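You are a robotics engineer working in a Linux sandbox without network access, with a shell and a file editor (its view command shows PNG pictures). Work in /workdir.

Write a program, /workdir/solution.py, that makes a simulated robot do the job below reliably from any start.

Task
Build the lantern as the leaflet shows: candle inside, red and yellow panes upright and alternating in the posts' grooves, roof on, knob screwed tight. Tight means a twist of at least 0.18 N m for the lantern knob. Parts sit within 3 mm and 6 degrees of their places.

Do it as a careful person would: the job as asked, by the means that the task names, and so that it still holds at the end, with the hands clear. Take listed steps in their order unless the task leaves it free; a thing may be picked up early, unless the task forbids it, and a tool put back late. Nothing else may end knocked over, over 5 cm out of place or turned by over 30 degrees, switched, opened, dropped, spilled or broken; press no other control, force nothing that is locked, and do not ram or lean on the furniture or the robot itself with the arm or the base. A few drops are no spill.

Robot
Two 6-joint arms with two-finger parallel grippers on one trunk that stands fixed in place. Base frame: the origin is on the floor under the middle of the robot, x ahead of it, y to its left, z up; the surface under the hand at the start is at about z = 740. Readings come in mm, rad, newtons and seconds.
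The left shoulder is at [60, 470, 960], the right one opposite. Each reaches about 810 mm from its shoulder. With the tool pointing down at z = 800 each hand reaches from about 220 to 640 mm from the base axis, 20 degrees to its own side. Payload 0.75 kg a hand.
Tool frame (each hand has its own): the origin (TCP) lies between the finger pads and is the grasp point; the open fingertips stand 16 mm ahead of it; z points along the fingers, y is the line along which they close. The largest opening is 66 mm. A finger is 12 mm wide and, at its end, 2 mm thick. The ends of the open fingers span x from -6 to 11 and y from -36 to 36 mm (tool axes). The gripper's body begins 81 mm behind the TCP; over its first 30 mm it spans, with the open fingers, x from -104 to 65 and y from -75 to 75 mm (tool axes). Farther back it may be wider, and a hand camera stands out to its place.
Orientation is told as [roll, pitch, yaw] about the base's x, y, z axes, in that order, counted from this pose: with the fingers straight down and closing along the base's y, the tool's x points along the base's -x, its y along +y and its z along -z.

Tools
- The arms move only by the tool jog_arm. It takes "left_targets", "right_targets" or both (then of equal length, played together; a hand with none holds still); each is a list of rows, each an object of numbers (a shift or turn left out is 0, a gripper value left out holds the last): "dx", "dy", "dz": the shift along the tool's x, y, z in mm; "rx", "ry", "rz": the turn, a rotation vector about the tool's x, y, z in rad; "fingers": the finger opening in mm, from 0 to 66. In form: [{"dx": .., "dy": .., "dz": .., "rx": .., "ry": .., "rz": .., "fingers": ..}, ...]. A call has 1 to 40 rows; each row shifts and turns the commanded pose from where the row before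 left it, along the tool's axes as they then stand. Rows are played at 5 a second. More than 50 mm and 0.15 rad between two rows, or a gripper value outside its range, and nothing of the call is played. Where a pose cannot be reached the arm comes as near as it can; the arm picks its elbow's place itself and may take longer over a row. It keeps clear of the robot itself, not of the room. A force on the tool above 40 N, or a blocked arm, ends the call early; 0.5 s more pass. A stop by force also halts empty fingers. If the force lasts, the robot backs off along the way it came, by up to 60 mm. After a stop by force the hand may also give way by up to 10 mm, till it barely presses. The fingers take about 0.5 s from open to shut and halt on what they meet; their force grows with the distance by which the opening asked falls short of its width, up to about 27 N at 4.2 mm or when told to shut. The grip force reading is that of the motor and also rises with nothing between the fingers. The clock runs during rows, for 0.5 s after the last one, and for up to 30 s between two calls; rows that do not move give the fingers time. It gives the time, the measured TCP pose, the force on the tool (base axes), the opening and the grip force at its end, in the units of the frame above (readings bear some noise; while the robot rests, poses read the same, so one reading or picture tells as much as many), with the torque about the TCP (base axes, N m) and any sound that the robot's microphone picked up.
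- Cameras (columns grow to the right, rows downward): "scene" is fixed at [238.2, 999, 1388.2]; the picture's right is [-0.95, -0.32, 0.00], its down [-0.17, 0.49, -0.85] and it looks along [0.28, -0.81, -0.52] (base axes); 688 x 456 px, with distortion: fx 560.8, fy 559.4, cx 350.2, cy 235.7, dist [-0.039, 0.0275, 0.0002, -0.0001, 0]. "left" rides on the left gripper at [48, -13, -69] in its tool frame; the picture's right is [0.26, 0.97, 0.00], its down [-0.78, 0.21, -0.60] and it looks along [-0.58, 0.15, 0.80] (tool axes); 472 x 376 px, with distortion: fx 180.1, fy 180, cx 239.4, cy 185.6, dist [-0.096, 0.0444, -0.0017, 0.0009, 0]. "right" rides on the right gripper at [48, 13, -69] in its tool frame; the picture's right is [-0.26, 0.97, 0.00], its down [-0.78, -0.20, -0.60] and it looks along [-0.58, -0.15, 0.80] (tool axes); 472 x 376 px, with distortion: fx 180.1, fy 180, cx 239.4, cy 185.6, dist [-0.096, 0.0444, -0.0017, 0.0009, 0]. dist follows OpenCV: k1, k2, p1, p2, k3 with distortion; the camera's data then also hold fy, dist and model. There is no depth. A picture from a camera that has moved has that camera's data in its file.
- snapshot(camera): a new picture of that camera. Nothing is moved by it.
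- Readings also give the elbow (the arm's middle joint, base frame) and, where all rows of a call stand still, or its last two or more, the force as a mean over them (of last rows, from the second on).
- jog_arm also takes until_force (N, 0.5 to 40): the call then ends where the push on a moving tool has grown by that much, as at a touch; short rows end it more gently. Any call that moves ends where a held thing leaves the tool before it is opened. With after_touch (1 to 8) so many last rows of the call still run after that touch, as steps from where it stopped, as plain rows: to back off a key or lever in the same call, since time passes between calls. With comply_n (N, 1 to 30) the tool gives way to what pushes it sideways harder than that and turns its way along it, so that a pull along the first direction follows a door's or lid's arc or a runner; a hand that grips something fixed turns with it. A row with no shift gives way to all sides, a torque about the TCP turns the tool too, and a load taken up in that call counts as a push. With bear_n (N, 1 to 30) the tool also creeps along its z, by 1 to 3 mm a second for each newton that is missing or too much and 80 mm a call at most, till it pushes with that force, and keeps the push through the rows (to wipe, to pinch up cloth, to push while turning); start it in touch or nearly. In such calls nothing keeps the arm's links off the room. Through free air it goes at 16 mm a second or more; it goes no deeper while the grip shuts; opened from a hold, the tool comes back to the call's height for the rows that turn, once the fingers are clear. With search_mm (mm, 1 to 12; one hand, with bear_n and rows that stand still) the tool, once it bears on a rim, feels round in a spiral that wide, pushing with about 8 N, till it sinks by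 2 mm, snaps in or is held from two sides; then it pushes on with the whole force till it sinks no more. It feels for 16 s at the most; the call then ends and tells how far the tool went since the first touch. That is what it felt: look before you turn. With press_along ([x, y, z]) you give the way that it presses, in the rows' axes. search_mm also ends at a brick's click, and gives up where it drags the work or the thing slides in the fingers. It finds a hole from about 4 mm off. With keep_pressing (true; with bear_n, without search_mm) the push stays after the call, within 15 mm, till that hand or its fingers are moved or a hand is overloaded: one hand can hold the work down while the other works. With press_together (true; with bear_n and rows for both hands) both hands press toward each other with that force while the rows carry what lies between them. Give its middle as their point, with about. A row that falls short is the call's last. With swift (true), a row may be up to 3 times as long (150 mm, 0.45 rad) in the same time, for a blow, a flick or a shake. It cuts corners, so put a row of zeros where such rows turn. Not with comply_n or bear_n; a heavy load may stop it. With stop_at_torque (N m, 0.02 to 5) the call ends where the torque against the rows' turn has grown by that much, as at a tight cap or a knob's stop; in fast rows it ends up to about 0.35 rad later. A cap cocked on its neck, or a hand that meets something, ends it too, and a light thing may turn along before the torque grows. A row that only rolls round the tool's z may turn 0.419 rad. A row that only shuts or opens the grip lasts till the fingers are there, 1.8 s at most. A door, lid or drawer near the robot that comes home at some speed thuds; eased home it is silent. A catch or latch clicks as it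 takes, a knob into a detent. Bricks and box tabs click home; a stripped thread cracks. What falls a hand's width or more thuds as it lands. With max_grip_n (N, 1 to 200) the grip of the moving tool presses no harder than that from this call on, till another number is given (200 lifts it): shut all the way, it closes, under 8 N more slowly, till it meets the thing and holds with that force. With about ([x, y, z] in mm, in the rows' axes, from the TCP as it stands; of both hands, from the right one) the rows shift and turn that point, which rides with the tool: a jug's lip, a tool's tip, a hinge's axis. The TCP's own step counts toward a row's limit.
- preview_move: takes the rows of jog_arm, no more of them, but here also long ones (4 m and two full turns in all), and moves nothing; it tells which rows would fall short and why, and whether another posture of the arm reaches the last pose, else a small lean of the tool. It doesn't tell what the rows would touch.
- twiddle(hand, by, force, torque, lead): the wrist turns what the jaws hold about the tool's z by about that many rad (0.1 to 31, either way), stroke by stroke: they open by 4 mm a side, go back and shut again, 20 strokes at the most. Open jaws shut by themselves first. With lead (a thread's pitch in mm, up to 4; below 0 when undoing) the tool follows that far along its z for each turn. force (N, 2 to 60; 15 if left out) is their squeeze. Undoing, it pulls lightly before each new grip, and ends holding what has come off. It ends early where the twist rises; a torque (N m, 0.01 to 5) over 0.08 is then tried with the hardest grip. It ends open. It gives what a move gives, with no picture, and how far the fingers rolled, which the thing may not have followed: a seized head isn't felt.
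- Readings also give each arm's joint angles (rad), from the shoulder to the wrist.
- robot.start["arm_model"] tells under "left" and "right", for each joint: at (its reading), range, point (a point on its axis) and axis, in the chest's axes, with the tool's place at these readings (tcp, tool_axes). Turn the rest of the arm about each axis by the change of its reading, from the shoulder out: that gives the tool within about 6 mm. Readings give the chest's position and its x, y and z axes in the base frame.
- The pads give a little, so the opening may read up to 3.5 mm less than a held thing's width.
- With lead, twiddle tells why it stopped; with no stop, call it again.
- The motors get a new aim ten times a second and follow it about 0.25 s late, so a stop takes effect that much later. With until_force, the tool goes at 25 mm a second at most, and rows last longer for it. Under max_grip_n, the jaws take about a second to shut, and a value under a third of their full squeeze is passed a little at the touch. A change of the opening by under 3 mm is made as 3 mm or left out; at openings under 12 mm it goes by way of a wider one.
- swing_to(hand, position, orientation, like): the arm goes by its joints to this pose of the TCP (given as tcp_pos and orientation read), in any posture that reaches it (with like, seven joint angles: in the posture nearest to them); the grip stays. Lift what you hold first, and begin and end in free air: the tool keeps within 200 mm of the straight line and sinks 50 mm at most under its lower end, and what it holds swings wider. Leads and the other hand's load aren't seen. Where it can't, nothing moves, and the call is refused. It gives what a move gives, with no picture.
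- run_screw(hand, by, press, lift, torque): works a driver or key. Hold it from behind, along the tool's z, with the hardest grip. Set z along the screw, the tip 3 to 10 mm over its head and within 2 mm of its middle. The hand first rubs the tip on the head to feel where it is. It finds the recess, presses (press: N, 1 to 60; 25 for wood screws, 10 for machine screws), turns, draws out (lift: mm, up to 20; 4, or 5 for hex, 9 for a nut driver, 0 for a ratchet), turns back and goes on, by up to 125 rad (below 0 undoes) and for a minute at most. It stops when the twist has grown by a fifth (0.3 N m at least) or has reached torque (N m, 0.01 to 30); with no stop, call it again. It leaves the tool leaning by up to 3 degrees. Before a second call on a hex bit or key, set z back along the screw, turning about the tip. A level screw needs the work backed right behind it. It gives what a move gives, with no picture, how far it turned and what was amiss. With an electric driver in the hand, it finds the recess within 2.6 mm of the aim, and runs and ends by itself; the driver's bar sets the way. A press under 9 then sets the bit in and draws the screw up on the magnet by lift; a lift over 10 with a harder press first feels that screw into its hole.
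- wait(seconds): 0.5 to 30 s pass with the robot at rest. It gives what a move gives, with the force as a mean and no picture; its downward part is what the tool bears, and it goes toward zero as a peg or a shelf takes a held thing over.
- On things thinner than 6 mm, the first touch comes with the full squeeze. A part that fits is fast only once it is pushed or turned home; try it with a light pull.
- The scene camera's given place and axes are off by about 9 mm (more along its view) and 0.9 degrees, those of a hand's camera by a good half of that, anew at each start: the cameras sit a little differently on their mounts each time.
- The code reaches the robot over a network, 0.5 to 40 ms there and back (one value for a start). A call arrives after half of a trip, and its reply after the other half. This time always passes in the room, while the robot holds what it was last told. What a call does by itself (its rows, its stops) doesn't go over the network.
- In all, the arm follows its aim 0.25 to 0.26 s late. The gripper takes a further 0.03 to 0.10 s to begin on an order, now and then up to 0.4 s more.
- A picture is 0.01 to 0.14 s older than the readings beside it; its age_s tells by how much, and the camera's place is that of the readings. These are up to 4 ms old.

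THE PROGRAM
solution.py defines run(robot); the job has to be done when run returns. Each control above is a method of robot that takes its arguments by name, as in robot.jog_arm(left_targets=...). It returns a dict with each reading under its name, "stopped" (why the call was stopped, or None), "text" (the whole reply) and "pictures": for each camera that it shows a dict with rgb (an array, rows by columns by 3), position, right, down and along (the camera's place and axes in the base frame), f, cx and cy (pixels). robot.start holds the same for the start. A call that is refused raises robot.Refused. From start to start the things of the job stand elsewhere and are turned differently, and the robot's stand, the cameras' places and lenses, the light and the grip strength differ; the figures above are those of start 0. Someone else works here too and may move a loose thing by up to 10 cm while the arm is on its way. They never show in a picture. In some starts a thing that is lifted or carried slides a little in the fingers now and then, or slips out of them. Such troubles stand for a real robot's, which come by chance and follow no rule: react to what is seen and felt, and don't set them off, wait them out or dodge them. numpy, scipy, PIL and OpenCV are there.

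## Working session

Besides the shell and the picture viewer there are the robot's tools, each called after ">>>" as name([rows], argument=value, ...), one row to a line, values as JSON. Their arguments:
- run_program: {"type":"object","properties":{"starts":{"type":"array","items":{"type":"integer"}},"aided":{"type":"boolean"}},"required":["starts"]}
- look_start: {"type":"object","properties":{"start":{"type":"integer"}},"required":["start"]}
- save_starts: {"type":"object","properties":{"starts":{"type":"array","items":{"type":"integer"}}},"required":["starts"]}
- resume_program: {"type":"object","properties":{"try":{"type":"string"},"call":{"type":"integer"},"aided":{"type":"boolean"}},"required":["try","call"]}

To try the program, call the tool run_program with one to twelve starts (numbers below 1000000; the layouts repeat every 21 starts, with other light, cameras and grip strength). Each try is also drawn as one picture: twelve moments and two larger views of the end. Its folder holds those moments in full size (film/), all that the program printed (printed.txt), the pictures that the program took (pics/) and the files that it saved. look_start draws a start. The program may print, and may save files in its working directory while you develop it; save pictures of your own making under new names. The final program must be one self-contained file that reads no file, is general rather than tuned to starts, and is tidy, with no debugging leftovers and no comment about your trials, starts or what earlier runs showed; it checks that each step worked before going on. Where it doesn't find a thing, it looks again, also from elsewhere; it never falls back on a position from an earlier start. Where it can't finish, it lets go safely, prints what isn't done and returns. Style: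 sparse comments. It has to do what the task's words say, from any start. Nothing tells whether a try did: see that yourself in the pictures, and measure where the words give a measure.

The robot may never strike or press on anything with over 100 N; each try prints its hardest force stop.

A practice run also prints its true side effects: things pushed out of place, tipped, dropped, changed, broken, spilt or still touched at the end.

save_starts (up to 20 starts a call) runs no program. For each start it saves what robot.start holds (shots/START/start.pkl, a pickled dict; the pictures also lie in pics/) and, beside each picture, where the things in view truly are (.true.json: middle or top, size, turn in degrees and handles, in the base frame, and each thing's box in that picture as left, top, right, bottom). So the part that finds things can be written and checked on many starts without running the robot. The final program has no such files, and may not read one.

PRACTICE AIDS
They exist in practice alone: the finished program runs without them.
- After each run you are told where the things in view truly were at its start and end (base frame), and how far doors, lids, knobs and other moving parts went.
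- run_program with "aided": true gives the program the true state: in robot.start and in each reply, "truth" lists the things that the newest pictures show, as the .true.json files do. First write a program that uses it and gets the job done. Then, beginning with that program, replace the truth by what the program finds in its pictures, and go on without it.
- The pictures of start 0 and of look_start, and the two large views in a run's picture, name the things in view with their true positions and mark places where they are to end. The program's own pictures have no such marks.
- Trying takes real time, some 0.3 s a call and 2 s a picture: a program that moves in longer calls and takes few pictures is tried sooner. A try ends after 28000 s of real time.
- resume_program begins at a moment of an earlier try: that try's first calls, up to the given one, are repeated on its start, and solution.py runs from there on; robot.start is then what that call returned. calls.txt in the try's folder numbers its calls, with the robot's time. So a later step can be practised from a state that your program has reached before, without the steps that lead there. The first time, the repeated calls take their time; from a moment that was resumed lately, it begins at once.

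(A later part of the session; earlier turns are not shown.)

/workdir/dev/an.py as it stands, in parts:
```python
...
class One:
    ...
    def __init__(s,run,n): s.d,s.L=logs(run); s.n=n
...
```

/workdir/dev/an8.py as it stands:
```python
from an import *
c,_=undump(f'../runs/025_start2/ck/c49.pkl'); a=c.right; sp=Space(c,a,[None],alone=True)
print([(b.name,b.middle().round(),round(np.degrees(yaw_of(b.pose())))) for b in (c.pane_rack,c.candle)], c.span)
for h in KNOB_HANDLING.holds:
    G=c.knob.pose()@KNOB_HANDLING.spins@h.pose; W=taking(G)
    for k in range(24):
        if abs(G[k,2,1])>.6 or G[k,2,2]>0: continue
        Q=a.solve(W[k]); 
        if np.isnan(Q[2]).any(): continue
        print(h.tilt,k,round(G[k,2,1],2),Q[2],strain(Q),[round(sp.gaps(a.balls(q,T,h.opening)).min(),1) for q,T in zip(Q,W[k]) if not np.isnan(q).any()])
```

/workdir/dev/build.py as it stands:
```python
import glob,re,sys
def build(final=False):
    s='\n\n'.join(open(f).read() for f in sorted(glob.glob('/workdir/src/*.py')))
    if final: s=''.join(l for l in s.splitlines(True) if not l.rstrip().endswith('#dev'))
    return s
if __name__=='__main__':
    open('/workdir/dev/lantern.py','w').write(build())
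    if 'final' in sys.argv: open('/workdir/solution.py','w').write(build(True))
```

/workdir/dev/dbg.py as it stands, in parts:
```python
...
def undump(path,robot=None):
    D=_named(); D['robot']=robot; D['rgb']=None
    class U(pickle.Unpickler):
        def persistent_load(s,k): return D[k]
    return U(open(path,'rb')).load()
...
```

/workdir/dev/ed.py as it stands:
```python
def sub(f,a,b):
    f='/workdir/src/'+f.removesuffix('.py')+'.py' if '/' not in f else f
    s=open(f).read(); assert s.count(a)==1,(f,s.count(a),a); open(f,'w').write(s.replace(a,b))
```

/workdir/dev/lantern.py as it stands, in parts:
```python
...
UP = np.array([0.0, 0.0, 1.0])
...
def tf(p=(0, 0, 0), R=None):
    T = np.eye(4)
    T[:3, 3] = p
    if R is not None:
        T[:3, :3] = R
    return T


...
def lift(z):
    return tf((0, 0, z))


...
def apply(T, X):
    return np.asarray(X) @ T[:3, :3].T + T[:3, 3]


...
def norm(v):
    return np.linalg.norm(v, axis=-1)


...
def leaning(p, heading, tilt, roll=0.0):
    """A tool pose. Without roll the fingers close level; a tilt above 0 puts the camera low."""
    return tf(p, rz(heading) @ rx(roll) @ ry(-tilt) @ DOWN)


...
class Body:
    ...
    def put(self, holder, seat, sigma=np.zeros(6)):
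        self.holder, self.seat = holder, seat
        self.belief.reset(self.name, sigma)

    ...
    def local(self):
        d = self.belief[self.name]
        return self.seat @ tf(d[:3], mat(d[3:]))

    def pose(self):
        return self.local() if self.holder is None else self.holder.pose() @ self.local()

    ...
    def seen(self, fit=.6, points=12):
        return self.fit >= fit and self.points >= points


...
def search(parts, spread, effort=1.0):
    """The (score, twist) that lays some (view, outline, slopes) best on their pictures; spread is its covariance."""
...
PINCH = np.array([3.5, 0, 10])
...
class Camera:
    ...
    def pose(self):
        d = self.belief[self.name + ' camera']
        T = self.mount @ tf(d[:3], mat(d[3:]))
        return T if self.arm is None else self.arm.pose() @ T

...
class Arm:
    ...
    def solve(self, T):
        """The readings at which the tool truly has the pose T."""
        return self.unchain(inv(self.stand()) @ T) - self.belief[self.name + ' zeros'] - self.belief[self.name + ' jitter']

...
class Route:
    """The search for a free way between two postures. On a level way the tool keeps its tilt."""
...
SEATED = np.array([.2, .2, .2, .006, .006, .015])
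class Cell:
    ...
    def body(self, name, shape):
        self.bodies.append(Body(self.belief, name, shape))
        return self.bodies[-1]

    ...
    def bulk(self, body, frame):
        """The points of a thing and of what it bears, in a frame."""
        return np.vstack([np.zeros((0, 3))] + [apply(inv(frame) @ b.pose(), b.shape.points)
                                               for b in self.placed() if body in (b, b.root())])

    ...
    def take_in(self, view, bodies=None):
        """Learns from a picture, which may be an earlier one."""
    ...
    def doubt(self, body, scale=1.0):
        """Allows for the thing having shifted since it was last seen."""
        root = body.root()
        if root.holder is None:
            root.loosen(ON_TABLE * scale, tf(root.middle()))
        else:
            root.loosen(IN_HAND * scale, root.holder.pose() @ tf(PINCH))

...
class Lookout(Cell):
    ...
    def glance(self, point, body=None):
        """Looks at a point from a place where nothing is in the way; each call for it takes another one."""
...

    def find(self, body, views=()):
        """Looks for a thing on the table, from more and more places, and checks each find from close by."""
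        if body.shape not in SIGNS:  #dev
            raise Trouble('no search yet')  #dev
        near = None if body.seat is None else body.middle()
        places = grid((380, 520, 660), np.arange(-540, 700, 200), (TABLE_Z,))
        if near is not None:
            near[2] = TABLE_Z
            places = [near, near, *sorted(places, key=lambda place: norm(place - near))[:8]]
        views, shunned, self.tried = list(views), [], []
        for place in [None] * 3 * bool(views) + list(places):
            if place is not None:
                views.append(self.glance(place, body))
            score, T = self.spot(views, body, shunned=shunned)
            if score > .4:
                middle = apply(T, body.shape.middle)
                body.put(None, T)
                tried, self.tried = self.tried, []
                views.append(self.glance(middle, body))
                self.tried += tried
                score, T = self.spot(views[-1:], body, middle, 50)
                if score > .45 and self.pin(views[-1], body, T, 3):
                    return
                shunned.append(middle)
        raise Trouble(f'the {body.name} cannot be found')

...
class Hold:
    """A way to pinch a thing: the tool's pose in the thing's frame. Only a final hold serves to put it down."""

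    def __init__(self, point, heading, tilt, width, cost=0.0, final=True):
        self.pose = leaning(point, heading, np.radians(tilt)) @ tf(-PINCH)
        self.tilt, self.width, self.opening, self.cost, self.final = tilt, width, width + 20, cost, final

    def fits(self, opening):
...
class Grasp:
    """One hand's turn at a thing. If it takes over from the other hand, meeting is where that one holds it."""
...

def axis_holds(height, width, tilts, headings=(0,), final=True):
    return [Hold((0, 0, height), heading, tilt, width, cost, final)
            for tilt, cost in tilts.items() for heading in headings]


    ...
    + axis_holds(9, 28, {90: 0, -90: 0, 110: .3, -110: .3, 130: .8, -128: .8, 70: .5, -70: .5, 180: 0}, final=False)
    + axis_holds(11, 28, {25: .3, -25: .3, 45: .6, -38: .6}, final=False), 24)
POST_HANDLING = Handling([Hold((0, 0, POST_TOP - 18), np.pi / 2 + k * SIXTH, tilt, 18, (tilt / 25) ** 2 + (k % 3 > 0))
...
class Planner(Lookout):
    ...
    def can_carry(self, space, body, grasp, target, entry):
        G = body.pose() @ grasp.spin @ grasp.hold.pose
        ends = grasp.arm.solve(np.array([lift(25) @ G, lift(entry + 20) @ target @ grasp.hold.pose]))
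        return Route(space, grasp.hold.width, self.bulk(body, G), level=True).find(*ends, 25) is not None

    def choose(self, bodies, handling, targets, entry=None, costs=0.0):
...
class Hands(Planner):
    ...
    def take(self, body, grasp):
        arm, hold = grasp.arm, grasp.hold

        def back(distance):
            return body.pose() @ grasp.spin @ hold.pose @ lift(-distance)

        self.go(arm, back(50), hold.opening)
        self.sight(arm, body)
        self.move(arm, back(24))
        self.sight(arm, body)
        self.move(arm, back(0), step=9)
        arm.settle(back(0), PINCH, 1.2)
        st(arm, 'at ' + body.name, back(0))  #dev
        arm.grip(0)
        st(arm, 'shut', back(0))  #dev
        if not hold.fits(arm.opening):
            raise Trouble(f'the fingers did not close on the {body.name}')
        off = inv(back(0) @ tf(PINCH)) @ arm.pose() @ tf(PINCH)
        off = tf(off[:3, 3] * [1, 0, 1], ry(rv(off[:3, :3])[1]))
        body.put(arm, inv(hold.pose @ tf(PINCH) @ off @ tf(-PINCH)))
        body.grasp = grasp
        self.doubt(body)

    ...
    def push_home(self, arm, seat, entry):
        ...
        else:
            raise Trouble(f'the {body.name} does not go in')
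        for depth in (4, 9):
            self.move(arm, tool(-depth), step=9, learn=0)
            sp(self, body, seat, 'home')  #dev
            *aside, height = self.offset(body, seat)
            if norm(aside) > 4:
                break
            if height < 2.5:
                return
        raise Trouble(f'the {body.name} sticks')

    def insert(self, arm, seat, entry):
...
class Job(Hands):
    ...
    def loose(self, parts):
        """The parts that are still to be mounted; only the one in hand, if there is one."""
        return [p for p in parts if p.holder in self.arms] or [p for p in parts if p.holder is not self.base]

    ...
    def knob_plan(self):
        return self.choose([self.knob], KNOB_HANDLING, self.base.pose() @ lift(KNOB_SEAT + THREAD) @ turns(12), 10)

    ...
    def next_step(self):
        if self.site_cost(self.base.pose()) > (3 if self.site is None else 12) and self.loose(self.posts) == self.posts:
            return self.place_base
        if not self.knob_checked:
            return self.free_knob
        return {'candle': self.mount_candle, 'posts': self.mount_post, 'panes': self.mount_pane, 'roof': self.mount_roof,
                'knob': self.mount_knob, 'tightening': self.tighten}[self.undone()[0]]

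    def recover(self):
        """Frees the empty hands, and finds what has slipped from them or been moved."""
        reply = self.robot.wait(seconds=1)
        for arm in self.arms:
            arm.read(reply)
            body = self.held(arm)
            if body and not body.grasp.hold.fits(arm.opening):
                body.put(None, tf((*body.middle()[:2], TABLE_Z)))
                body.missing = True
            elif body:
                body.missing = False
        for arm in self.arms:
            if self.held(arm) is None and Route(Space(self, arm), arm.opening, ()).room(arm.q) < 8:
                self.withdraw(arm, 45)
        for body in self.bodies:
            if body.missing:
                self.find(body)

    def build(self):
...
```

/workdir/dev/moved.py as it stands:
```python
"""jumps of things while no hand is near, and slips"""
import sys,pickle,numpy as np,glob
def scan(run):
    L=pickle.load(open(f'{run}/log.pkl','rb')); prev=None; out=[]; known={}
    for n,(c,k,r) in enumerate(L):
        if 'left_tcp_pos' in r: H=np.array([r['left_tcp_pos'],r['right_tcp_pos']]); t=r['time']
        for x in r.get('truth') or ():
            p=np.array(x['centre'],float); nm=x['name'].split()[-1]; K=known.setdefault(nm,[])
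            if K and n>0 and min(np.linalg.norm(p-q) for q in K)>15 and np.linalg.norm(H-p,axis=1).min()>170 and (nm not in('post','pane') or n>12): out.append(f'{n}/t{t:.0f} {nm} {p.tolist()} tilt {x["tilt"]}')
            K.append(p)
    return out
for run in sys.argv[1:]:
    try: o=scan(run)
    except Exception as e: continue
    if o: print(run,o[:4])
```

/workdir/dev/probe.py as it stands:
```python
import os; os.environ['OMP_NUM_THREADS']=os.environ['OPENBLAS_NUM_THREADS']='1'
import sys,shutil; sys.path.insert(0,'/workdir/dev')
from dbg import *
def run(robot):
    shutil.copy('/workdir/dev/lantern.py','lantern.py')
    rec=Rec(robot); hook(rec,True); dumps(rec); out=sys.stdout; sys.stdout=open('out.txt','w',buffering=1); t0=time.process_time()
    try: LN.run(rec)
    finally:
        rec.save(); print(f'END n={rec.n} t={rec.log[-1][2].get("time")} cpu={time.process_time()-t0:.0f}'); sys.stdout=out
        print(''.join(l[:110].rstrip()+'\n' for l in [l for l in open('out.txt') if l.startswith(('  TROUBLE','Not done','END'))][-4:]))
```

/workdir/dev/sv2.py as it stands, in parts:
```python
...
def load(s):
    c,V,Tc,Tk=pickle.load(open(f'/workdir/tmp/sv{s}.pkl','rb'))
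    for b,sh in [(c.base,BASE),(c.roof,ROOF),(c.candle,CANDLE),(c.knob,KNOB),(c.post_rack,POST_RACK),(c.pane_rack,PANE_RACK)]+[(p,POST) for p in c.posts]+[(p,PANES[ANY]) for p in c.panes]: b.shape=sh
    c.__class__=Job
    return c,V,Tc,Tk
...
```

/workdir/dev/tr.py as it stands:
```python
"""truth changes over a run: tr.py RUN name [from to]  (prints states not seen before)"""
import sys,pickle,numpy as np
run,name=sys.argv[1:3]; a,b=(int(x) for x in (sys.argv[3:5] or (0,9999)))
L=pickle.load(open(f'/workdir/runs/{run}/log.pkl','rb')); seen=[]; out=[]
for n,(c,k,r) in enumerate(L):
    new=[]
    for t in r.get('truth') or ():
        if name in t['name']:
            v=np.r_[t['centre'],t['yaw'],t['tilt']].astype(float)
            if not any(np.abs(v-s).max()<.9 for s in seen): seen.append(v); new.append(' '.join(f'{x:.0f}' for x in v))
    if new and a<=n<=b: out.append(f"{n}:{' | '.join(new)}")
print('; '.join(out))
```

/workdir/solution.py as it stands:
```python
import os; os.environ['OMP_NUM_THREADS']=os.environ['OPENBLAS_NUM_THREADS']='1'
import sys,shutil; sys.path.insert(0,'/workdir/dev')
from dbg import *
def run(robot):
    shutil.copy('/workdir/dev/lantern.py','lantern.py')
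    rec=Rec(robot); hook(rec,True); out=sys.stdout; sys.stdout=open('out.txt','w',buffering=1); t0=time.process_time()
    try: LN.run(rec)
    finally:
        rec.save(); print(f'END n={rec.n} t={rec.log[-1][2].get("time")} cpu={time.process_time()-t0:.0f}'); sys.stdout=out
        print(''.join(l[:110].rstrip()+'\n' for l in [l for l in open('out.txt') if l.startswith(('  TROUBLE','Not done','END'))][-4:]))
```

```bash
cd /workdir && python3 - <<'EOF'
import sys; sys.path.insert(0,'dev')
from ed import sub
sub('h_skills',"        body.grasp = grasp\n","        body.grasp = Grasp(arm, hold, np.eye(4))\n")
sub('h_skills',"""            if height < 2.5:
                return
""","""            if height < depth / 2 + .5:
                return
""")
sub('g_plans',"""        ends = grasp.arm.solve(np.array([lift(25) @ G, lift(entry + 20) @ target @ grasp.hold.pose]))
        return Route(space, grasp.hold.width, self.bulk(body, G), level=True).find(*ends, 25) is not None
""","""        start = G if body.holder is grasp.arm else lift(25) @ G
        ends = grasp.arm.solve(np.array([start, lift(entry + 20) @ target @ grasp.hold.pose]))
        route = Route(space, grasp.hold.width, self.bulk(body, G), level=True)
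        return np.isfinite(ends).all() and route.find(*ends, 25) is not None
""")
sub('g_plans',"""    def __init__(self, point, heading, tilt, width, cost=0.0, final=True):
        self.pose = leaning(point, heading, np.radians(tilt)) @ tf(-PINCH)
        self.tilt, self.width, self.opening, self.cost, self.final = tilt, width, width + 20, cost, final
""","""    def __init__(self, point, heading, tilt, width, cost=0.0, final=True, short=0.0):
        self.pose = leaning(point, heading, np.radians(tilt)) @ tf(-PINCH - short * UP)
        self.tilt, self.width, self.opening, self.cost, self.final = tilt, width, width + 20 - 2 * short, cost, final
""")
sub('g_plans',"""def axis_holds(height, width, tilts, headings=(0,), final=True):
    return [Hold((0, 0, height), heading, tilt, width, cost, final)
""","""def axis_holds(height, width, tilts, headings=(0,), **options):
    return [Hold((0, 0, height), heading, tilt, width, cost, **options)
""")
sub('g_plans',"""    + axis_holds(11, 28, {25: .3, -25: .3, 45: .6, -38: .6}, final=False), 24)""",
"""    + axis_holds(9, 28, {sign * tilt: 2 for tilt in (60, 80, 100, 120, 140) for sign in (1, -1)}, final=False, short=3.5)
    + axis_holds(11, 28, {25: .3, -25: .3, 45: .6, -38: .6}, final=False), 48)""")
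sub('f_find',"""    def find(self, body, views=()):""","""    def confirm(self, body):
        \"\"\"Looks from other places whether a part is in its seat after all.\"\"\"
        holder, seat, self.tried = body.holder, body.seat, []
        for _ in range(3):
            view = self.glance(apply(body.pose(), body.shape.middle * 1.6), body)
            body.put(holder, seat, SEATED * 6)
            self.doubt(body)
            self.take_in(view)
            print('    confirm', body.name, f'{body.fit:.2f}/{body.points}', self.belief[body.name][:3].round(1))  #dev
            if body.seen(.55, 20) and norm(body.local()[:3, 3] - seat[:3, 3]) < 4:
                body.put(holder, seat, SEATED * (1 if holder is self.base else 2))
                body.missing = False
                return True
        return False

    def find(self, body, views=()):""")
sub('i_job',"""            if body.missing:
                self.find(body)
""","""            if body.missing and not (body.holder and self.confirm(body)):
                self.find(body)
""")
sub('i_job',"(3 if self.site is None else 12) and self.loose(self.posts) == self.posts:","(3 if self.site is None else 12) and self.loose(self.panes):")
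EOF
python3 dev/build.py && cd dev && python3 an8.py | head -0; python3 - <<'EOF'
from an import *
c,_=undump(f'../runs/025_start2/ck/c49.pkl'); t=time.time(); p=c.knob_plan(); print(p and (p.cost,[(g.arm.name,g.hold.tilt) for g in p.grasps]),time.time()-t)
EOF
python3 mock.py 10 2 5 19
```

```text
(np.float64(9.407700081865451), [('right', -120), ('left', 0)]) 1.7376983165740967
2 ok cpu30 move676s | site [355.  81.] cost 1.2 now inf base:0.5/l-30 candle:1.7/r-48 knob:7.7/r110>l0
10 ok cpu41 move729s | site [471. 284.] cost 0.8 now 3.8 base:0.4/l-30 candle:1.9/r42@337.106. candle:1.2/l-48 pane:7.1/r-60>l22 knob:3.2/l-38@337.106. knob:0.7/l0
19 ok cpu30 move619s | candle:7.6/r66 pane:7.0/r-60>l22 knob:6.9/r110>l0
5 ok cpu61 move696s | site [404.  93.] cost 2.9 now 5.9 base:0.4/l-30 knob:0.4/r-90@430.-145. candle:2.8/l-54 post:3.4/l0 pane:7.0/r-60>l22 knob:6.3/r-110>l0Exception ignored on flushing sys.stdout:
BrokenPipeError: [Errno 32] Broken pipe
```

```bash
cd /workdir && cmp dev/probe.py solution.py && echo same
```

```text
dev/probe.py solution.py differ: byte 260, line 6
```

>>> run_program(starts=[0,1,2,3,4,5], aided=true)

```text
start 0: the program ran to its end; ended at 1235 s after 855 calls; force stops 0; side effects: lantern post2 is still touched; picture: runs/026_start0/film.png
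truly, at the start (base frame, mm): lantern base middle [613.0, 146.0, 840.0], turned -8.0 degrees; battery candle middle [643.0, -92.0, 775.0], turned 0.0 degrees; lantern post middle [364.0, 408.0, 811.0], turned -175.0 degrees; lantern post middle [369.0, 354.0, 811.0], turned -175.0 degrees; lantern post middle [374.0, 299.0, 811.0], turned -175.0 degrees; lantern post middle [413.0, 413.0, 811.0], turned -175.0 degrees; lantern post middle [419.0, 358.0, 811.0], turned -175.0 degrees; lantern post middle [424.0, 304.0, 811.0], turned -175.0 degrees; yellow lantern pane middle [354.0, 11.0, 802.0], turned -82.0 degrees; red lantern pane middle [366.0, -81.0, 802.0], turned -82.0 degrees; yellow lantern pane middle [379.0, -173.0, 802.0], turned -82.0 degrees; red lantern pane middle [417.0, 20.0, 802.0], turned -82.0 degrees; yellow lantern pane middle [430.0, -72.0, 802.0], turned -82.0 degrees; red lantern pane middle [443.0, -164.0, 802.0], turned -82.0 degrees; lantern roof middle [671.0, 443.0, 768.0], turned -77.0 degrees; lantern knob middle [564.0, -122.0, 754.0], turned 33.0 degrees
truly, at the end (base frame, mm): lantern base middle [478.0, 176.0, 840.0], turned 19.0 degrees; battery candle middle [479.0, 175.0, 805.0], turned -12.0 degrees; lantern post middle [364.0, 408.0, 811.0], turned -175.0 degrees; lantern post middle [369.0, 354.0, 811.0], turned -175.0 degrees; lantern post middle [314.0, 515.0, 979.0], turned -90.0 degrees; lantern post middle [413.0, 413.0, 811.0], turned -175.0 degrees; lantern post middle [419.0, 358.0, 811.0], turned -175.0 degrees; lantern post middle [424.0, 304.0, 811.0], turned -175.0 degrees; yellow lantern pane middle [354.0, 11.0, 802.0], turned -82.0 degrees; red lantern pane middle [366.0, -81.0, 802.0], turned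 -82.0 degrees; yellow lantern pane middle [379.0, -173.0, 802.0], turned -82.0 degrees; yellow lantern pane middle [430.0, -72.0, 802.0], turned -82.0 degrees; red lantern pane middle [443.0, -164.0, 802.0], turned -82.0 degrees; lantern roof middle [671.0, 443.0, 768.0], turned -77.0 degrees; lantern knob middle [564.0, -122.0, 754.0], turned 33.0 degrees; post holder middle [394.0, 356.0, 752.0], turned -85.0 degrees
  TROUBLE 795 the post 2 does not go in @mount_post/fit/insert/push_home
  TROUBLE 854 the post 2 does not go in @mount_post/fit/insert/push_home
Not done: posts, panes, roof, knob, tightening; the post 2 does not go in.
END n=855 t=1234.7 cpu=183

start 1: the program ran to its end; ended at 1187 s after 559 calls; force stops 0; side effects: none; picture: runs/026_start1/film.png
truly, at the start (base frame, mm): lantern base middle [545.0, 167.0, 840.0], turned -120.0 degrees; battery candle middle [320.0, 146.0, 775.0], turned -98.0 degrees; lantern post middle [338.0, 455.0, 811.0], turned 179.0 degrees; lantern post middle [337.0, 400.0, 811.0], turned 179.0 degrees; lantern post middle [336.0, 345.0, 811.0], turned 179.0 degrees; lantern post middle [388.0, 454.0, 811.0], turned 179.0 degrees; lantern post middle [387.0, 399.0, 811.0], turned 179.0 degrees; lantern post middle [386.0, 344.0, 811.0], turned 179.0 degrees; yellow lantern pane middle [380.0, -83.0, 802.0], turned -64.0 degrees; red lantern pane middle [421.0, -166.0, 802.0], turned -64.0 degrees; yellow lantern pane middle [462.0, -250.0, 802.0], turned -64.0 degrees; red lantern pane middle [437.0, -55.0, 802.0], turned -64.0 degrees; yellow lantern pane middle [478.0, -138.0, 802.0], turned -64.0 degrees; red lantern pane middle [519.0, -222.0, 802.0], turned -64.0 degrees; lantern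 roof middle [591.0, 455.0, 768.0], turned 92.0 degrees; lantern knob middle [684.0, -180.0, 754.0], turned 49.0 degrees
truly, at the end (base frame, mm): lantern base middle [450.0, 198.0, 840.0], turned -159.0 degrees; lantern post middle [461.0, 269.0, 817.0], turned 81.0 degrees; lantern post middle [394.0, 244.0, 817.0], turned 141.0 degrees; lantern post middle [518.0, 223.0, 817.0], turned 20.0 degrees; red lantern pane middle [490.0, 246.0, 824.0], turned 141.0 degrees; yellow lantern pane middle [428.0, 256.0, 824.0], turned -159.0 degrees; lantern roof middle [450.0, 198.0, 900.0], turned 81.0 degrees; lantern knob middle [450.0, 198.0, 948.0], turned -152.0 degrees; post holder middle [362.0, 399.0, 752.0], turned -91.0 degrees
  TROUBLE 313 the pane 5 sticks @mount_pane/fit/insert/push_home
  TROUBLE 327 the pane 5 sticks @mount_pane/fit/insert/push_home
  TROUBLE 339 the pane 5 sticks @mount_pane/fit/insert/push_home
END n=559 t=1187.4 cpu=131

start 2: the program ran to its end; ended at 742 s after 352 calls; force stops 0; side effects: lantern pane1 is still touched; picture: runs/026_start2/film.png
truly, at the start (base frame, mm): lantern base middle [382.0, 6.0, 840.0], turned 177.0 degrees; battery candle middle [587.0, -21.0, 775.0], turned -146.0 degrees; lantern post middle [313.0, 357.0, 811.0], turned 174.0 degrees; lantern post middle [307.0, 303.0, 811.0], turned 174.0 degrees; lantern post middle [302.0, 248.0, 811.0], turned 174.0 degrees; lantern post middle [362.0, 353.0, 811.0], turned 174.0 degrees; lantern post middle [357.0, 298.0, 811.0], turned 174.0 degrees; lantern post middle [352.0, 243.0, 811.0], turned 174.0 degrees; yellow lantern pane middle [430.0, -259.0, 802.0], turned -69.0 degrees; red lantern pane middle [464.0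, -345.0, 802.0], turned -69.0 degrees; yellow lantern pane middle [497.0, -432.0, 802.0], turned -69.0 degrees; red lantern pane middle [490.0, -235.0, 802.0], turned -69.0 degrees; yellow lantern pane middle [523.0, -322.0, 802.0], turned -69.0 degrees; red lantern pane middle [557.0, -409.0, 802.0], turned -69.0 degrees; lantern roof middle [587.0, 280.0, 768.0], turned 64.0 degrees; lantern knob middle [597.0, -110.0, 754.0], turned 103.0 degrees
truly, at the end (base frame, mm): lantern base middle [353.0, 100.0, 840.0], turned 180.0 degrees; battery candle middle [354.0, 101.0, 805.0], turned -51.0 degrees; lantern post middle [390.0, 162.0, 817.0], turned 59.0 degrees; lantern post middle [282.0, 100.0, 817.0], turned -178.0 degrees; lantern post middle [389.0, 37.0, 817.0], turned -61.0 degrees; lantern post middle [425.0, 100.0, 817.0], turned -2.0 degrees; lantern post middle [318.0, 162.0, 817.0], turned 121.0 degrees; lantern post middle [317.0, 38.0, 817.0], turned -123.0 degrees; yellow lantern pane middle [430.0, -259.0, 802.0], turned -69.0 degrees; red lantern pane middle [345.0, -512.0, 1010.0], turned 179.0 degrees; yellow lantern pane middle [497.0, -432.0, 802.0], turned -69.0 degrees; red lantern pane middle [490.0, -235.0, 802.0], turned -69.0 degrees; yellow lantern pane middle [523.0, -322.0, 802.0], turned -69.0 degrees; red lantern pane middle [557.0, -409.0, 802.0], turned -69.0 degrees; lantern roof middle [587.0, 280.0, 768.0], turned 64.0 degrees; lantern knob middle [597.0, -110.0, 754.0], turned 103.0 degrees
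  TROUBLE 339 the pane 1 sticks @mount_pane/fit/insert/push_home
  TROUBLE 350 the pane 1 sticks @mount_pane/fit/insert/push_home
Not done: panes, roof, knob, tightening; the pane 1 sticks.
END n=352 t=742.3 cpu=89

start 3: the program ran to its end; ended at 936 s after 462 calls; force stops 0; side effects: lantern pane4 is still touched; picture: runs/026_start3/film.png
truly, at the start (base frame, mm): lantern base middle [589.0, 158.0, 840.0], turned -22.0 degrees; battery candle middle [677.0, -71.0, 775.0], turned -94.0 degrees; lantern post middle [384.0, 459.0, 811.0], turned 178.0 degrees; lantern post middle [382.0, 404.0, 811.0], turned 178.0 degrees; lantern post middle [379.0, 349.0, 811.0], turned 178.0 degrees; lantern post middle [434.0, 457.0, 811.0], turned 178.0 degrees; lantern post middle [432.0, 402.0, 811.0], turned 178.0 degrees; lantern post middle [429.0, 347.0, 811.0], turned 178.0 degrees; yellow lantern pane middle [379.0, -18.0, 802.0], turned -89.0 degrees; red lantern pane middle [379.0, -111.0, 802.0], turned -89.0 degrees; yellow lantern pane middle [380.0, -204.0, 802.0], turned -89.0 degrees; red lantern pane middle [443.0, -17.0, 802.0], turned -89.0 degrees; yellow lantern pane middle [443.0, -110.0, 802.0], turned -89.0 degrees; red lantern pane middle [444.0, -203.0, 802.0], turned -89.0 degrees; lantern roof middle [603.0, 462.0, 768.0], turned 84.0 degrees; lantern knob middle [527.0, -315.0, 754.0], turned 34.0 degrees
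truly, at the end (base frame, mm): lantern base middle [494.0, 132.0, 840.0], turned 28.0 degrees; battery candle middle [494.0, 133.0, 805.0], turned -84.0 degrees; lantern post middle [497.0, 204.0, 817.0], turned 88.0 degrees; lantern post middle [430.0, 99.0, 817.0], turned -152.0 degrees; lantern post middle [491.0, 60.0, 817.0], turned -92.0 degrees; lantern post middle [558.0, 165.0, 817.0], turned 27.0 degrees; lantern post middle [433.0, 171.0, 817.0], turned 148.0 degrees; lantern post middle [555.0, 94.0, 817.0], turned -33.0 degrees; yellow lantern pane middle [431.0, 134.0, 824.0], turned 88.0 degrees; red lantern pane middle [557.0, 130.0, 824.0], turned -93.0 degrees; yellow lantern pane middle [380.0, -204.0, 802.0], turned -89.0 degrees; red lantern pane middle [464.0, 188.0, 824.0], turned -152.0 degrees; yellow lantern pane middle [352.0, 515.0, 1058.0], turned 0.0 degrees; red lantern pane middle [444.0, -203.0, 802.0], turned -89.0 degrees; lantern roof middle [603.0, 462.0, 768.0], turned 84.0 degrees; lantern knob middle [527.0, -315.0, 754.0], turned 34.0 degrees
  TROUBLE 446 the pane 4 sticks @mount_pane/fit/insert/push_home
  TROUBLE 460 the pane 4 sticks @mount_pane/fit/insert/push_home
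Not done: panes, roof, knob, tightening; the pane 4 sticks.
END n=462 t=936.0 cpu=113

start 4: the program ran to its end; ended at 210 s after 76 calls; force stops 0; side effects: none; picture: runs/026_start4/film.png
truly, at the start (base frame, mm): lantern base middle [488.0, 102.0, 840.0], turned -81.0 degrees; battery candle middle [640.0, -6.0, 775.0], turned -72.0 degrees; lantern post middle [379.0, 413.0, 811.0], turned 174.0 degrees; lantern post middle [373.0, 359.0, 811.0], turned 174.0 degrees; lantern post middle [368.0, 304.0, 811.0], turned 174.0 degrees; lantern post middle [429.0, 408.0, 811.0], turned 174.0 degrees; lantern post middle [423.0, 353.0, 811.0], turned 174.0 degrees; lantern post middle [417.0, 299.0, 811.0], turned 174.0 degrees; yellow lantern pane middle [486.0, -104.0, 802.0], turned -90.0 degrees; red lantern pane middle [487.0, -197.0, 802.0], turned -90.0 degrees; yellow lantern pane middle [488.0, -290.0, 802.0], turned -90.0 degrees; red lantern pane middle [550.0, -103.0, 802.0], turned -90.0 degrees; yellow lantern pane middle [551.0, -196.0, 802.0], turned -90.0 degrees; red lantern pane middle [552.0, -289.0, 802.0], turned -90.0 degrees; lantern roof middle [606.0, 352.0, 768.0], turned 172.0 degrees; lantern knob middle [418.0, -294.0, 754.0], turned 179.0 degrees
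truly, at the end (base frame, mm): lantern base middle [492.0, 173.0, 840.0], turned -44.0 degrees; battery candle middle [640.0, -6.0, 775.0], turned -72.0 degrees; lantern post middle [379.0, 413.0, 811.0], turned 174.0 degrees; lantern post middle [373.0, 359.0, 811.0], turned 174.0 degrees; lantern post middle [368.0, 304.0, 811.0], turned 174.0 degrees; lantern post middle [429.0, 408.0, 811.0], turned 174.0 degrees; lantern post middle [423.0, 353.0, 811.0], turned 174.0 degrees; lantern post middle [417.0, 299.0, 811.0], turned 174.0 degrees; yellow lantern pane middle [486.0, -104.0, 802.0], turned -90.0 degrees; red lantern pane middle [487.0, -197.0, 802.0], turned -90.0 degrees; yellow lantern pane middle [488.0, -290.0, 802.0], turned -90.0 degrees; red lantern pane middle [550.0, -103.0, 802.0], turned -90.0 degrees; yellow lantern pane middle [551.0, -196.0, 802.0], turned -90.0 degrees; red lantern pane middle [552.0, -289.0, 802.0], turned -90.0 degrees; lantern roof middle [606.0, 352.0, 768.0], turned 172.0 degrees; lantern knob middle [418.0, -294.0, 754.0], turned 179.0 degrees
  TROUBLE 74 a part is out of reach @mount_candle/mount/fit
  TROUBLE 75 a part is out of reach @mount_candle/mount/fit
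Not done: candle, posts, panes, roof, knob, tightening; a part is out of reach.
END n=76 t=210.3 cpu=40

start 5: the program ran to its end; ended at 1271 s after 584 calls; force stops 0; side effects: none; picture: runs/026_start5/film.png
truly, at the start (base frame, mm): lantern base middle [446.0, 83.0, 840.0], turned -160.0 degrees; battery candle middle [681.0, 83.0, 775.0], turned -178.0 degrees; lantern post middle [401.0, 359.0, 811.0], turned -178.0 degrees; lantern post middle [403.0, 304.0, 811.0], turned -178.0 degrees; lantern post middle [404.0, 249.0, 811.0], turned -178.0 degrees; lantern post middle [451.0, 360.0, 811.0], turned -178.0 degrees; lantern post middle [453.0, 305.0, 811.0], turned -178.0 degrees; lantern post middle [454.0, 250.0, 811.0], turned -178.0 degrees; yellow lantern pane middle [588.0, -196.0, 802.0], turned -102.0 degrees; red lantern pane middle [568.0, -286.0, 802.0], turned -102.0 degrees; yellow lantern pane middle [549.0, -377.0, 802.0], turned -102.0 degrees; red lantern pane middle [651.0, -209.0, 802.0], turned -102.0 degrees; yellow lantern pane middle [631.0, -300.0, 802.0], turned -102.0 degrees; red lantern pane middle [611.0, -391.0, 802.0], turned -102.0 degrees; lantern roof middle [639.0, 379.0, 768.0], turned 89.0 degrees; lantern knob middle [416.0, -78.0, 754.0], turned -40.0 degrees
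truly, at the end (base frame, mm): lantern base middle [400.0, 98.0, 840.0], turned -170.0 degrees; lantern post middle [425.0, 166.0, 817.0], turned 69.0 degrees; lantern post middle [329.0, 86.0, 817.0], turned -170.0 degrees; lantern post middle [354.0, 154.0, 817.0], turned 130.0 degrees; yellow lantern pane middle [390.0, 159.0, 824.0], turned -170.0 degrees; red lantern pane middle [341.0, 120.0, 824.0], turned -110.0 degrees; lantern roof middle [400.0, 98.0, 900.0], turned 71.0 degrees; lantern knob middle [400.0, 98.0, 948.0], turned 49.0 degrees; post holder middle [427.0, 305.0, 752.0], turned -88.0 degrees
  TROUBLE 219 the post 4 is not where it was @mount_post/fit/insert/sight
  TROUBLE 279 the pane 2 is not where it was @mount_pane/fit/fetch/take/sight
  TROUBLE 325 the pane 4 is not where it was @mount_pane/fit/fetch/take/sight
END n=584 t=1271.2 cpu=178
```

```bash
cd /workdir; ls runs/026_start1 | tr '\n' ' '; cp dev/probe.py solution.py; for s in 1 5; do tail -n 16 runs/026_start$s/out.txt | cut -c1-140; done; sed -n 1,34p runs/026_start0/out.txt | cut -c1-140
```

```text
calls.txt film film.png lantern.py log.pkl out.txt ov pics printed.txt solution.py    over (0, 0) t=994 tip=[ 0.5 -0.6 12.5] rot=[ 0.  -0.4  0.4] Fz=2.6 inhand=[ 0.2  0.1  7.3  0.2 -1.4  0.2] fit=0.94/63
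   tried    t=996 tip=[-0.1  0.9  1.2] rot=[ 0.  -0.2  0.6] Fz=4.7
   home     t=997 tip=[0.1 0.9 1.1] rot=[ 0.1 -0.5  0.4] Fz=8.8
   seated knob [ 0.5  0.5 -0.5] 0.83/77
   knob h=5.8 friction=0.09 snug=False t=1021
   knob h=5.0 friction=0.07 snug=False t=1041
   knob h=4.4 friction=0.05 snug=False t=1062
   knob h=3.5 friction=0.08 snug=False t=1082
   knob h=2.9 friction=0.06 snug=False t=1103
   knob h=1.9 friction=0.1 snug=False t=1121
   knob h=1.3 friction=0.08 snug=False t=1140
   knob h=0.5 friction=0.07 snug=False t=1159
   STOP 541 jog_arm stopped in row 4 (left hand): the torque grew by the amount asked; the commanded pose is now the measured one
   knob h=0.2 friction=0.07 snug=True t=1168
   torques [0.18 0.25 0.22 0.29 0.13 0.23 0.32 0.32]
END n=559 t=1187.4 cpu=131
   over (0, 0) t=1084 tip=[-0.6 -0.3 15. ] rot=[-0.  -0.1  0.1] Fz=3.0 inhand=[-0.1 -0.1 -0.5 -0.2 -0.6  0. ] fit=0.55/62
   tried    t=1086 tip=[-0.8 -0.1  1.4] rot=[-0.   0.2  0.1] Fz=2.7
   home     t=1087 tip=[-0.5 -0.1  1.1] rot=[ 0.  -0.1  0. ] Fz=13.1
   seated knob [-2.4 -0.4  1.9] 0.88/67
   knob h=5.5 friction=0.12 snug=False t=1106
   knob h=5.2 friction=0.11 snug=False t=1124
   knob h=4.0 friction=0.11 snug=False t=1140
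   knob h=3.2 friction=0.1 snug=False t=1159
   knob h=3.1 friction=0.09 snug=False t=1177
   knob h=2.1 friction=0.08 snug=False t=1195
   knob h=1.2 friction=0.13 snug=False t=1214
   knob h=0.4 friction=0.12 snug=False t=1233
   STOP 560 jog_arm stopped in row 5 (left hand): the torque grew by the amount asked; the commanded pose is now the measured one
   knob h=0.0 friction=0.14 snug=True t=1244
   torques [0.05 0.07 0.15 0.21 0.15 0.15 0.1  0.11 0.   0.01 0.12 0.2  0.28 0.27]
END n=584 t=1271.2 cpu=178
    counts [10, 5, 6, 10]
    spot knob 0.91@[ 550. -129.] 0.77@[ 551. -131.] 0.42@[ 884. -407.]
    spot knob 0.83@[ 550. -129.] 0.79@[ 551. -130.] 0.62@[ 552. -132.]
    spot candle 0.80@[645. -90.] 0.79@[646. -90.] 0.34@[530. 844.]
    spot candle 0.78@[644. -90.] 0.78@[644. -90.]
    redness [0.3  0.68 0.3  0.44 0.44 0.5 ]
    redness [0.3  0.68 0.3  0.44 0.44 0.51]
    redness [0.3  0.68 0.3  0.44 0.44 0.51]
    redness [0.3  0.68 0.3  0.68 0.33 0.54]
site [481. 175.] cost 3.5 now inf
fetch base 0.7 l-30 [481. 175. 740.]
   shut n=49 t=136 err=[ 1.3 -0.2  0.4] w=5.8
fetch candle 5.6 r42 [538. -13. 740.]
   shut n=64 t=172 err=[-2.3 -0.4 -0.7] w=30.7
fetch candle 3.7 l25 [480. 177. 769.]
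   shut n=81 t=207 err=[-1.2  1.1 -0.8] w=30.7
   over (0, 0) t=217 tip=[ -0.8   0.1 174.9] rot=[-0.1  0.2 -0.1] Fz=0.6 inhand=[-0.1 -0.2 -0.2 -0.3  0.9  0.1] fit=0.85/159
   tried    t=219 tip=[ -0.6   0.3 163. ] rot=[ 0.1  0.1 -0.3] Fz=2.5
   tried    t=220 tip=[  0.6   0.4 161.8] rot=[ 0.2 -0.2 -0.3] Fz=2.5
   home     t=225 tip=[0.8 1.3 0.5] rot=[ 0.1 -0.3  0.2] Fz=10.0
   seated candle [ 0.8  0.4 -0. ] 0.82/147
fetch post 2 2.2 l0 [535. 130. 769.]
   shut n=97 t=238 err=[0.3 0.1 1.4] w=17.0
    sight ['post 2'] 1.0 [0.99 0.64]
   insp inhand=[-0.6  0.1 -2.1  0.3  0.3  0.5] fit=0.64/56
   over (0, 0) t=252 tip=[-2.1 -0.7 18.9] rot=[-0.   0.4 -0.1] Fz=1.1
   over (0, 0) t=255 tip=[-0.1 -1.4 20. ] rot=[-0.1  0.1 -0.1] Fz=-1.1
   over (0, 0) t=257 tip=[-1.   0.1 19.5] rot=[-0.1  0.1  0.1] Fz=-2.5
   tried    t=259 tip=[ 2.1  1.  15. ] rot=[ 0.1 -0.6  0.1] Fz=7.6
    sight ['post 2'] 1.0 [0.98 0.69]
   insp inhand=[-0.7  0.3 -2.8  0.2  0.3  1.2] fit=0.69/54
   over (0, 0) t=269 tip=[ 0.6  0.5 19.3] rot=[-0.1 -0.2  0.1] Fz=0.8
   tried    t=271 tip=[ 0.2  0.7 13.5] rot=[-0.  -0.   0.1] Fz=1.2
    sight ['post 2'] 1.0 [0.99 0.63]
```

```bash
cd /workdir && cat > dev/ins.py <<'EOF'
"""true tip offsets (seat axes) beside the estimates of out.txt: ins.py RUN t0 t1"""
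import sys,pickle,re,numpy as np
run,t0,t1=sys.argv[1],int(sys.argv[2]),int(sys.argv[3])
L=pickle.load(open(f'/workdir/runs/{run}/log.pkl','rb')); J=[(n,r) for n,(c,k,r) in enumerate(L) if 'left_tcp_pos' in r]
base=None; B={}
for n,(c,k,r) in enumerate(L):
    for t in r.get('truth') or ():
        if 'base' in t['name']: base=t
    B[n]=base
for l in open(f'/workdir/runs/{run}/out.txt'):
    if l.startswith('fetch'): name=l.split()[1]; head=l.strip()
    m=re.search(r' t=(\d+) tip=(\[.*?\]) rot=(\[.*?\]) (Fz=\S+)',l)
    if l.startswith('   insp') : insp=l.strip()
    if m and t0<=int(m[1])<=t1:
        if head: print(head); head=None
        if insp: print('  ',insp); insp=None
        n,r=min(J,key=lambda x:abs(x[1]['time']-int(m[1])-.0)); b=B[n]; H=np.array(r['left_tcp_pos'])
        T=[t for t in r['truth'] if name in t['name'] and 'holder' not in t['name']]
        s=''
        if T:
            t=min(T,key=lambda t:np.linalg.norm(t['centre']-H)); d=np.subtract(t['centre'],b['centre']); a=np.degrees(np.arctan2(d[1],d[0]))-b['yaw']
            pane=name=='pane'; da=((a+(0 if pane else 30))%60)-30; rad=np.hypot(*d[:2])
            s=f"true rad={rad-(62.35 if pane else 72):.1f} tan={np.radians(da)*rad:.1f} z={t['centre'][2]-(824 if pane else 817):.0f} yaw={(t['yaw']-b['yaw']+30)%60-30:.0f} tilt={t['tilt']}"
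        print(f"   {l.split()[0]:5s} n={n} {' '.join(m[2].split())} {m[4]} | {s}")
    elif not m and 'insp' not in l: insp=insp if 'insp' in dir() else None
EOF
python3 dev/ins.py 026_start0 250 345
```

```text
fetch post 2 2.2 l0 [535. 130. 769.]
   insp inhand=[-0.6  0.1 -2.1  0.3  0.3  0.5] fit=0.64/56
   over  n=104 [-2.1 -0.7 18.9] Fz=1.1 | true rad=-1.2 tan=-0.7 z=20 yaw=0 tilt=0
   over  n=106 [-0.1 -1.4 20. ] Fz=-1.1 | true rad=0.2 tan=-0.8 z=21 yaw=0 tilt=1
   over  n=108 [-1. 0.1 19.5] Fz=-2.5 | true rad=-1.1 tan=0.7 z=21 yaw=0 tilt=1
   tried n=109 [ 2.1 1. 15. ] Fz=7.6 | true rad=1.1 tan=1.3 z=16 yaw=0 tilt=1
   insp inhand=[-0.7  0.3 -2.8  0.2  0.3  1.2] fit=0.69/54
   over  n=116 [ 0.6 0.5 19.3] Fz=0.8 | true rad=0.3 tan=0.6 z=21 yaw=-1 tilt=1
   tried n=117 [ 0.2 0.7 13.5] Fz=1.2 | true rad=0.3 tan=0.6 z=15 yaw=-1 tilt=1
   insp inhand=[-0.7  0.3 -5.6  0.3  0.3  2. ] fit=0.63/65
   over  n=124 [-0.9 1.5 20.2] Fz=-0.8 | true rad=-0.3 tan=1.4 z=21 yaw=-2 tilt=0
   tried n=125 [ 0.1 1.4 13.9] Fz=3.0 | true rad=0.5 tan=2.0 z=15 yaw=-2 tilt=1
   insp inhand=[-0.5  0.2 -5.8  0.2  0.2  2.1] fit=0.79/64
   over  n=132 [ 1. -0.3 21.5] Fz=0.1 | true rad=1.0 tan=-0.1 z=23 yaw=-1 tilt=0
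   over  n=134 [ 1.3 -0.5 28.3] Fz=1.6 | true rad=1.0 tan=-0.1 z=30 yaw=-2 tilt=1
   over  n=136 [ 1.8 -0.3 27.3] Fz=0.7 | true rad=1.0 tan=-0.1 z=29 yaw=-2 tilt=1
   tried n=137 [ 0.5 0.1 12.1] Fz=4.5 | true rad=-0.4 tan=-0.0 z=14 yaw=-2 tilt=0
   insp inhand=[-1.   0.2 -6.1  0.1  0.4  2.6] fit=0.78/65
   over  n=144 [-0.8 0.1 16.8] Fz=0.7 | true rad=0.3 tan=0.6 z=19 yaw=-2 tilt=1
   over  n=146 [ 2.1 0.2 16.8] Fz=-0.3 | true rad=1.8 tan=0.5 z=18 yaw=-2 tilt=0
   tried n=147 [ 3.2 0.3 14.2] Fz=3.2 | true rad=3.2 tan=0.4 z=16 yaw=-2 tilt=1
   insp inhand=[-0.9  0.2 -6.   0.1  0.4  3. ] fit=0.80/65
   over  n=154 [-0.5 -0.9 19.7] Fz=0.7 | true rad=-1.2 tan=-0.7 z=21 yaw=-3 tilt=0
   over  n=156 [-0.3 0.1 20.8] Fz=0.0 | true rad=-0.4 tan=-0.0 z=22 yaw=-3 tilt=0
   tried n=157 [-2.5 0.6 14.7] Fz=-3.8 | true rad=-1.8 tan=0.1 z=16 yaw=-3 tilt=0
   insp inhand=[-0.8  0.3 -6.   0.1  0.3  3.5] fit=0.79/67
   over  n=164 [-0.4 -0.7 19.1] Fz=-1.4 | true rad=0.2 tan=-0.8 z=21 yaw=-3 tilt=0
   tried n=165 [-0. 0.4 12.3] Fz=1.6 | true rad=0.3 tan=0.6 z=14 yaw=-3 tilt=0
fetch post 2 2.4 l0 [535. 129. 769.]
   insp inhand=[-0.9  0.3 -6.   0.1  0.3  3.6] fit=0.78/69
   over  n=173 [ 0.8 1.5 19.8] Fz=0.8 | true rad=0.5 tan=2.0 z=21 yaw=-3 tilt=0
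```

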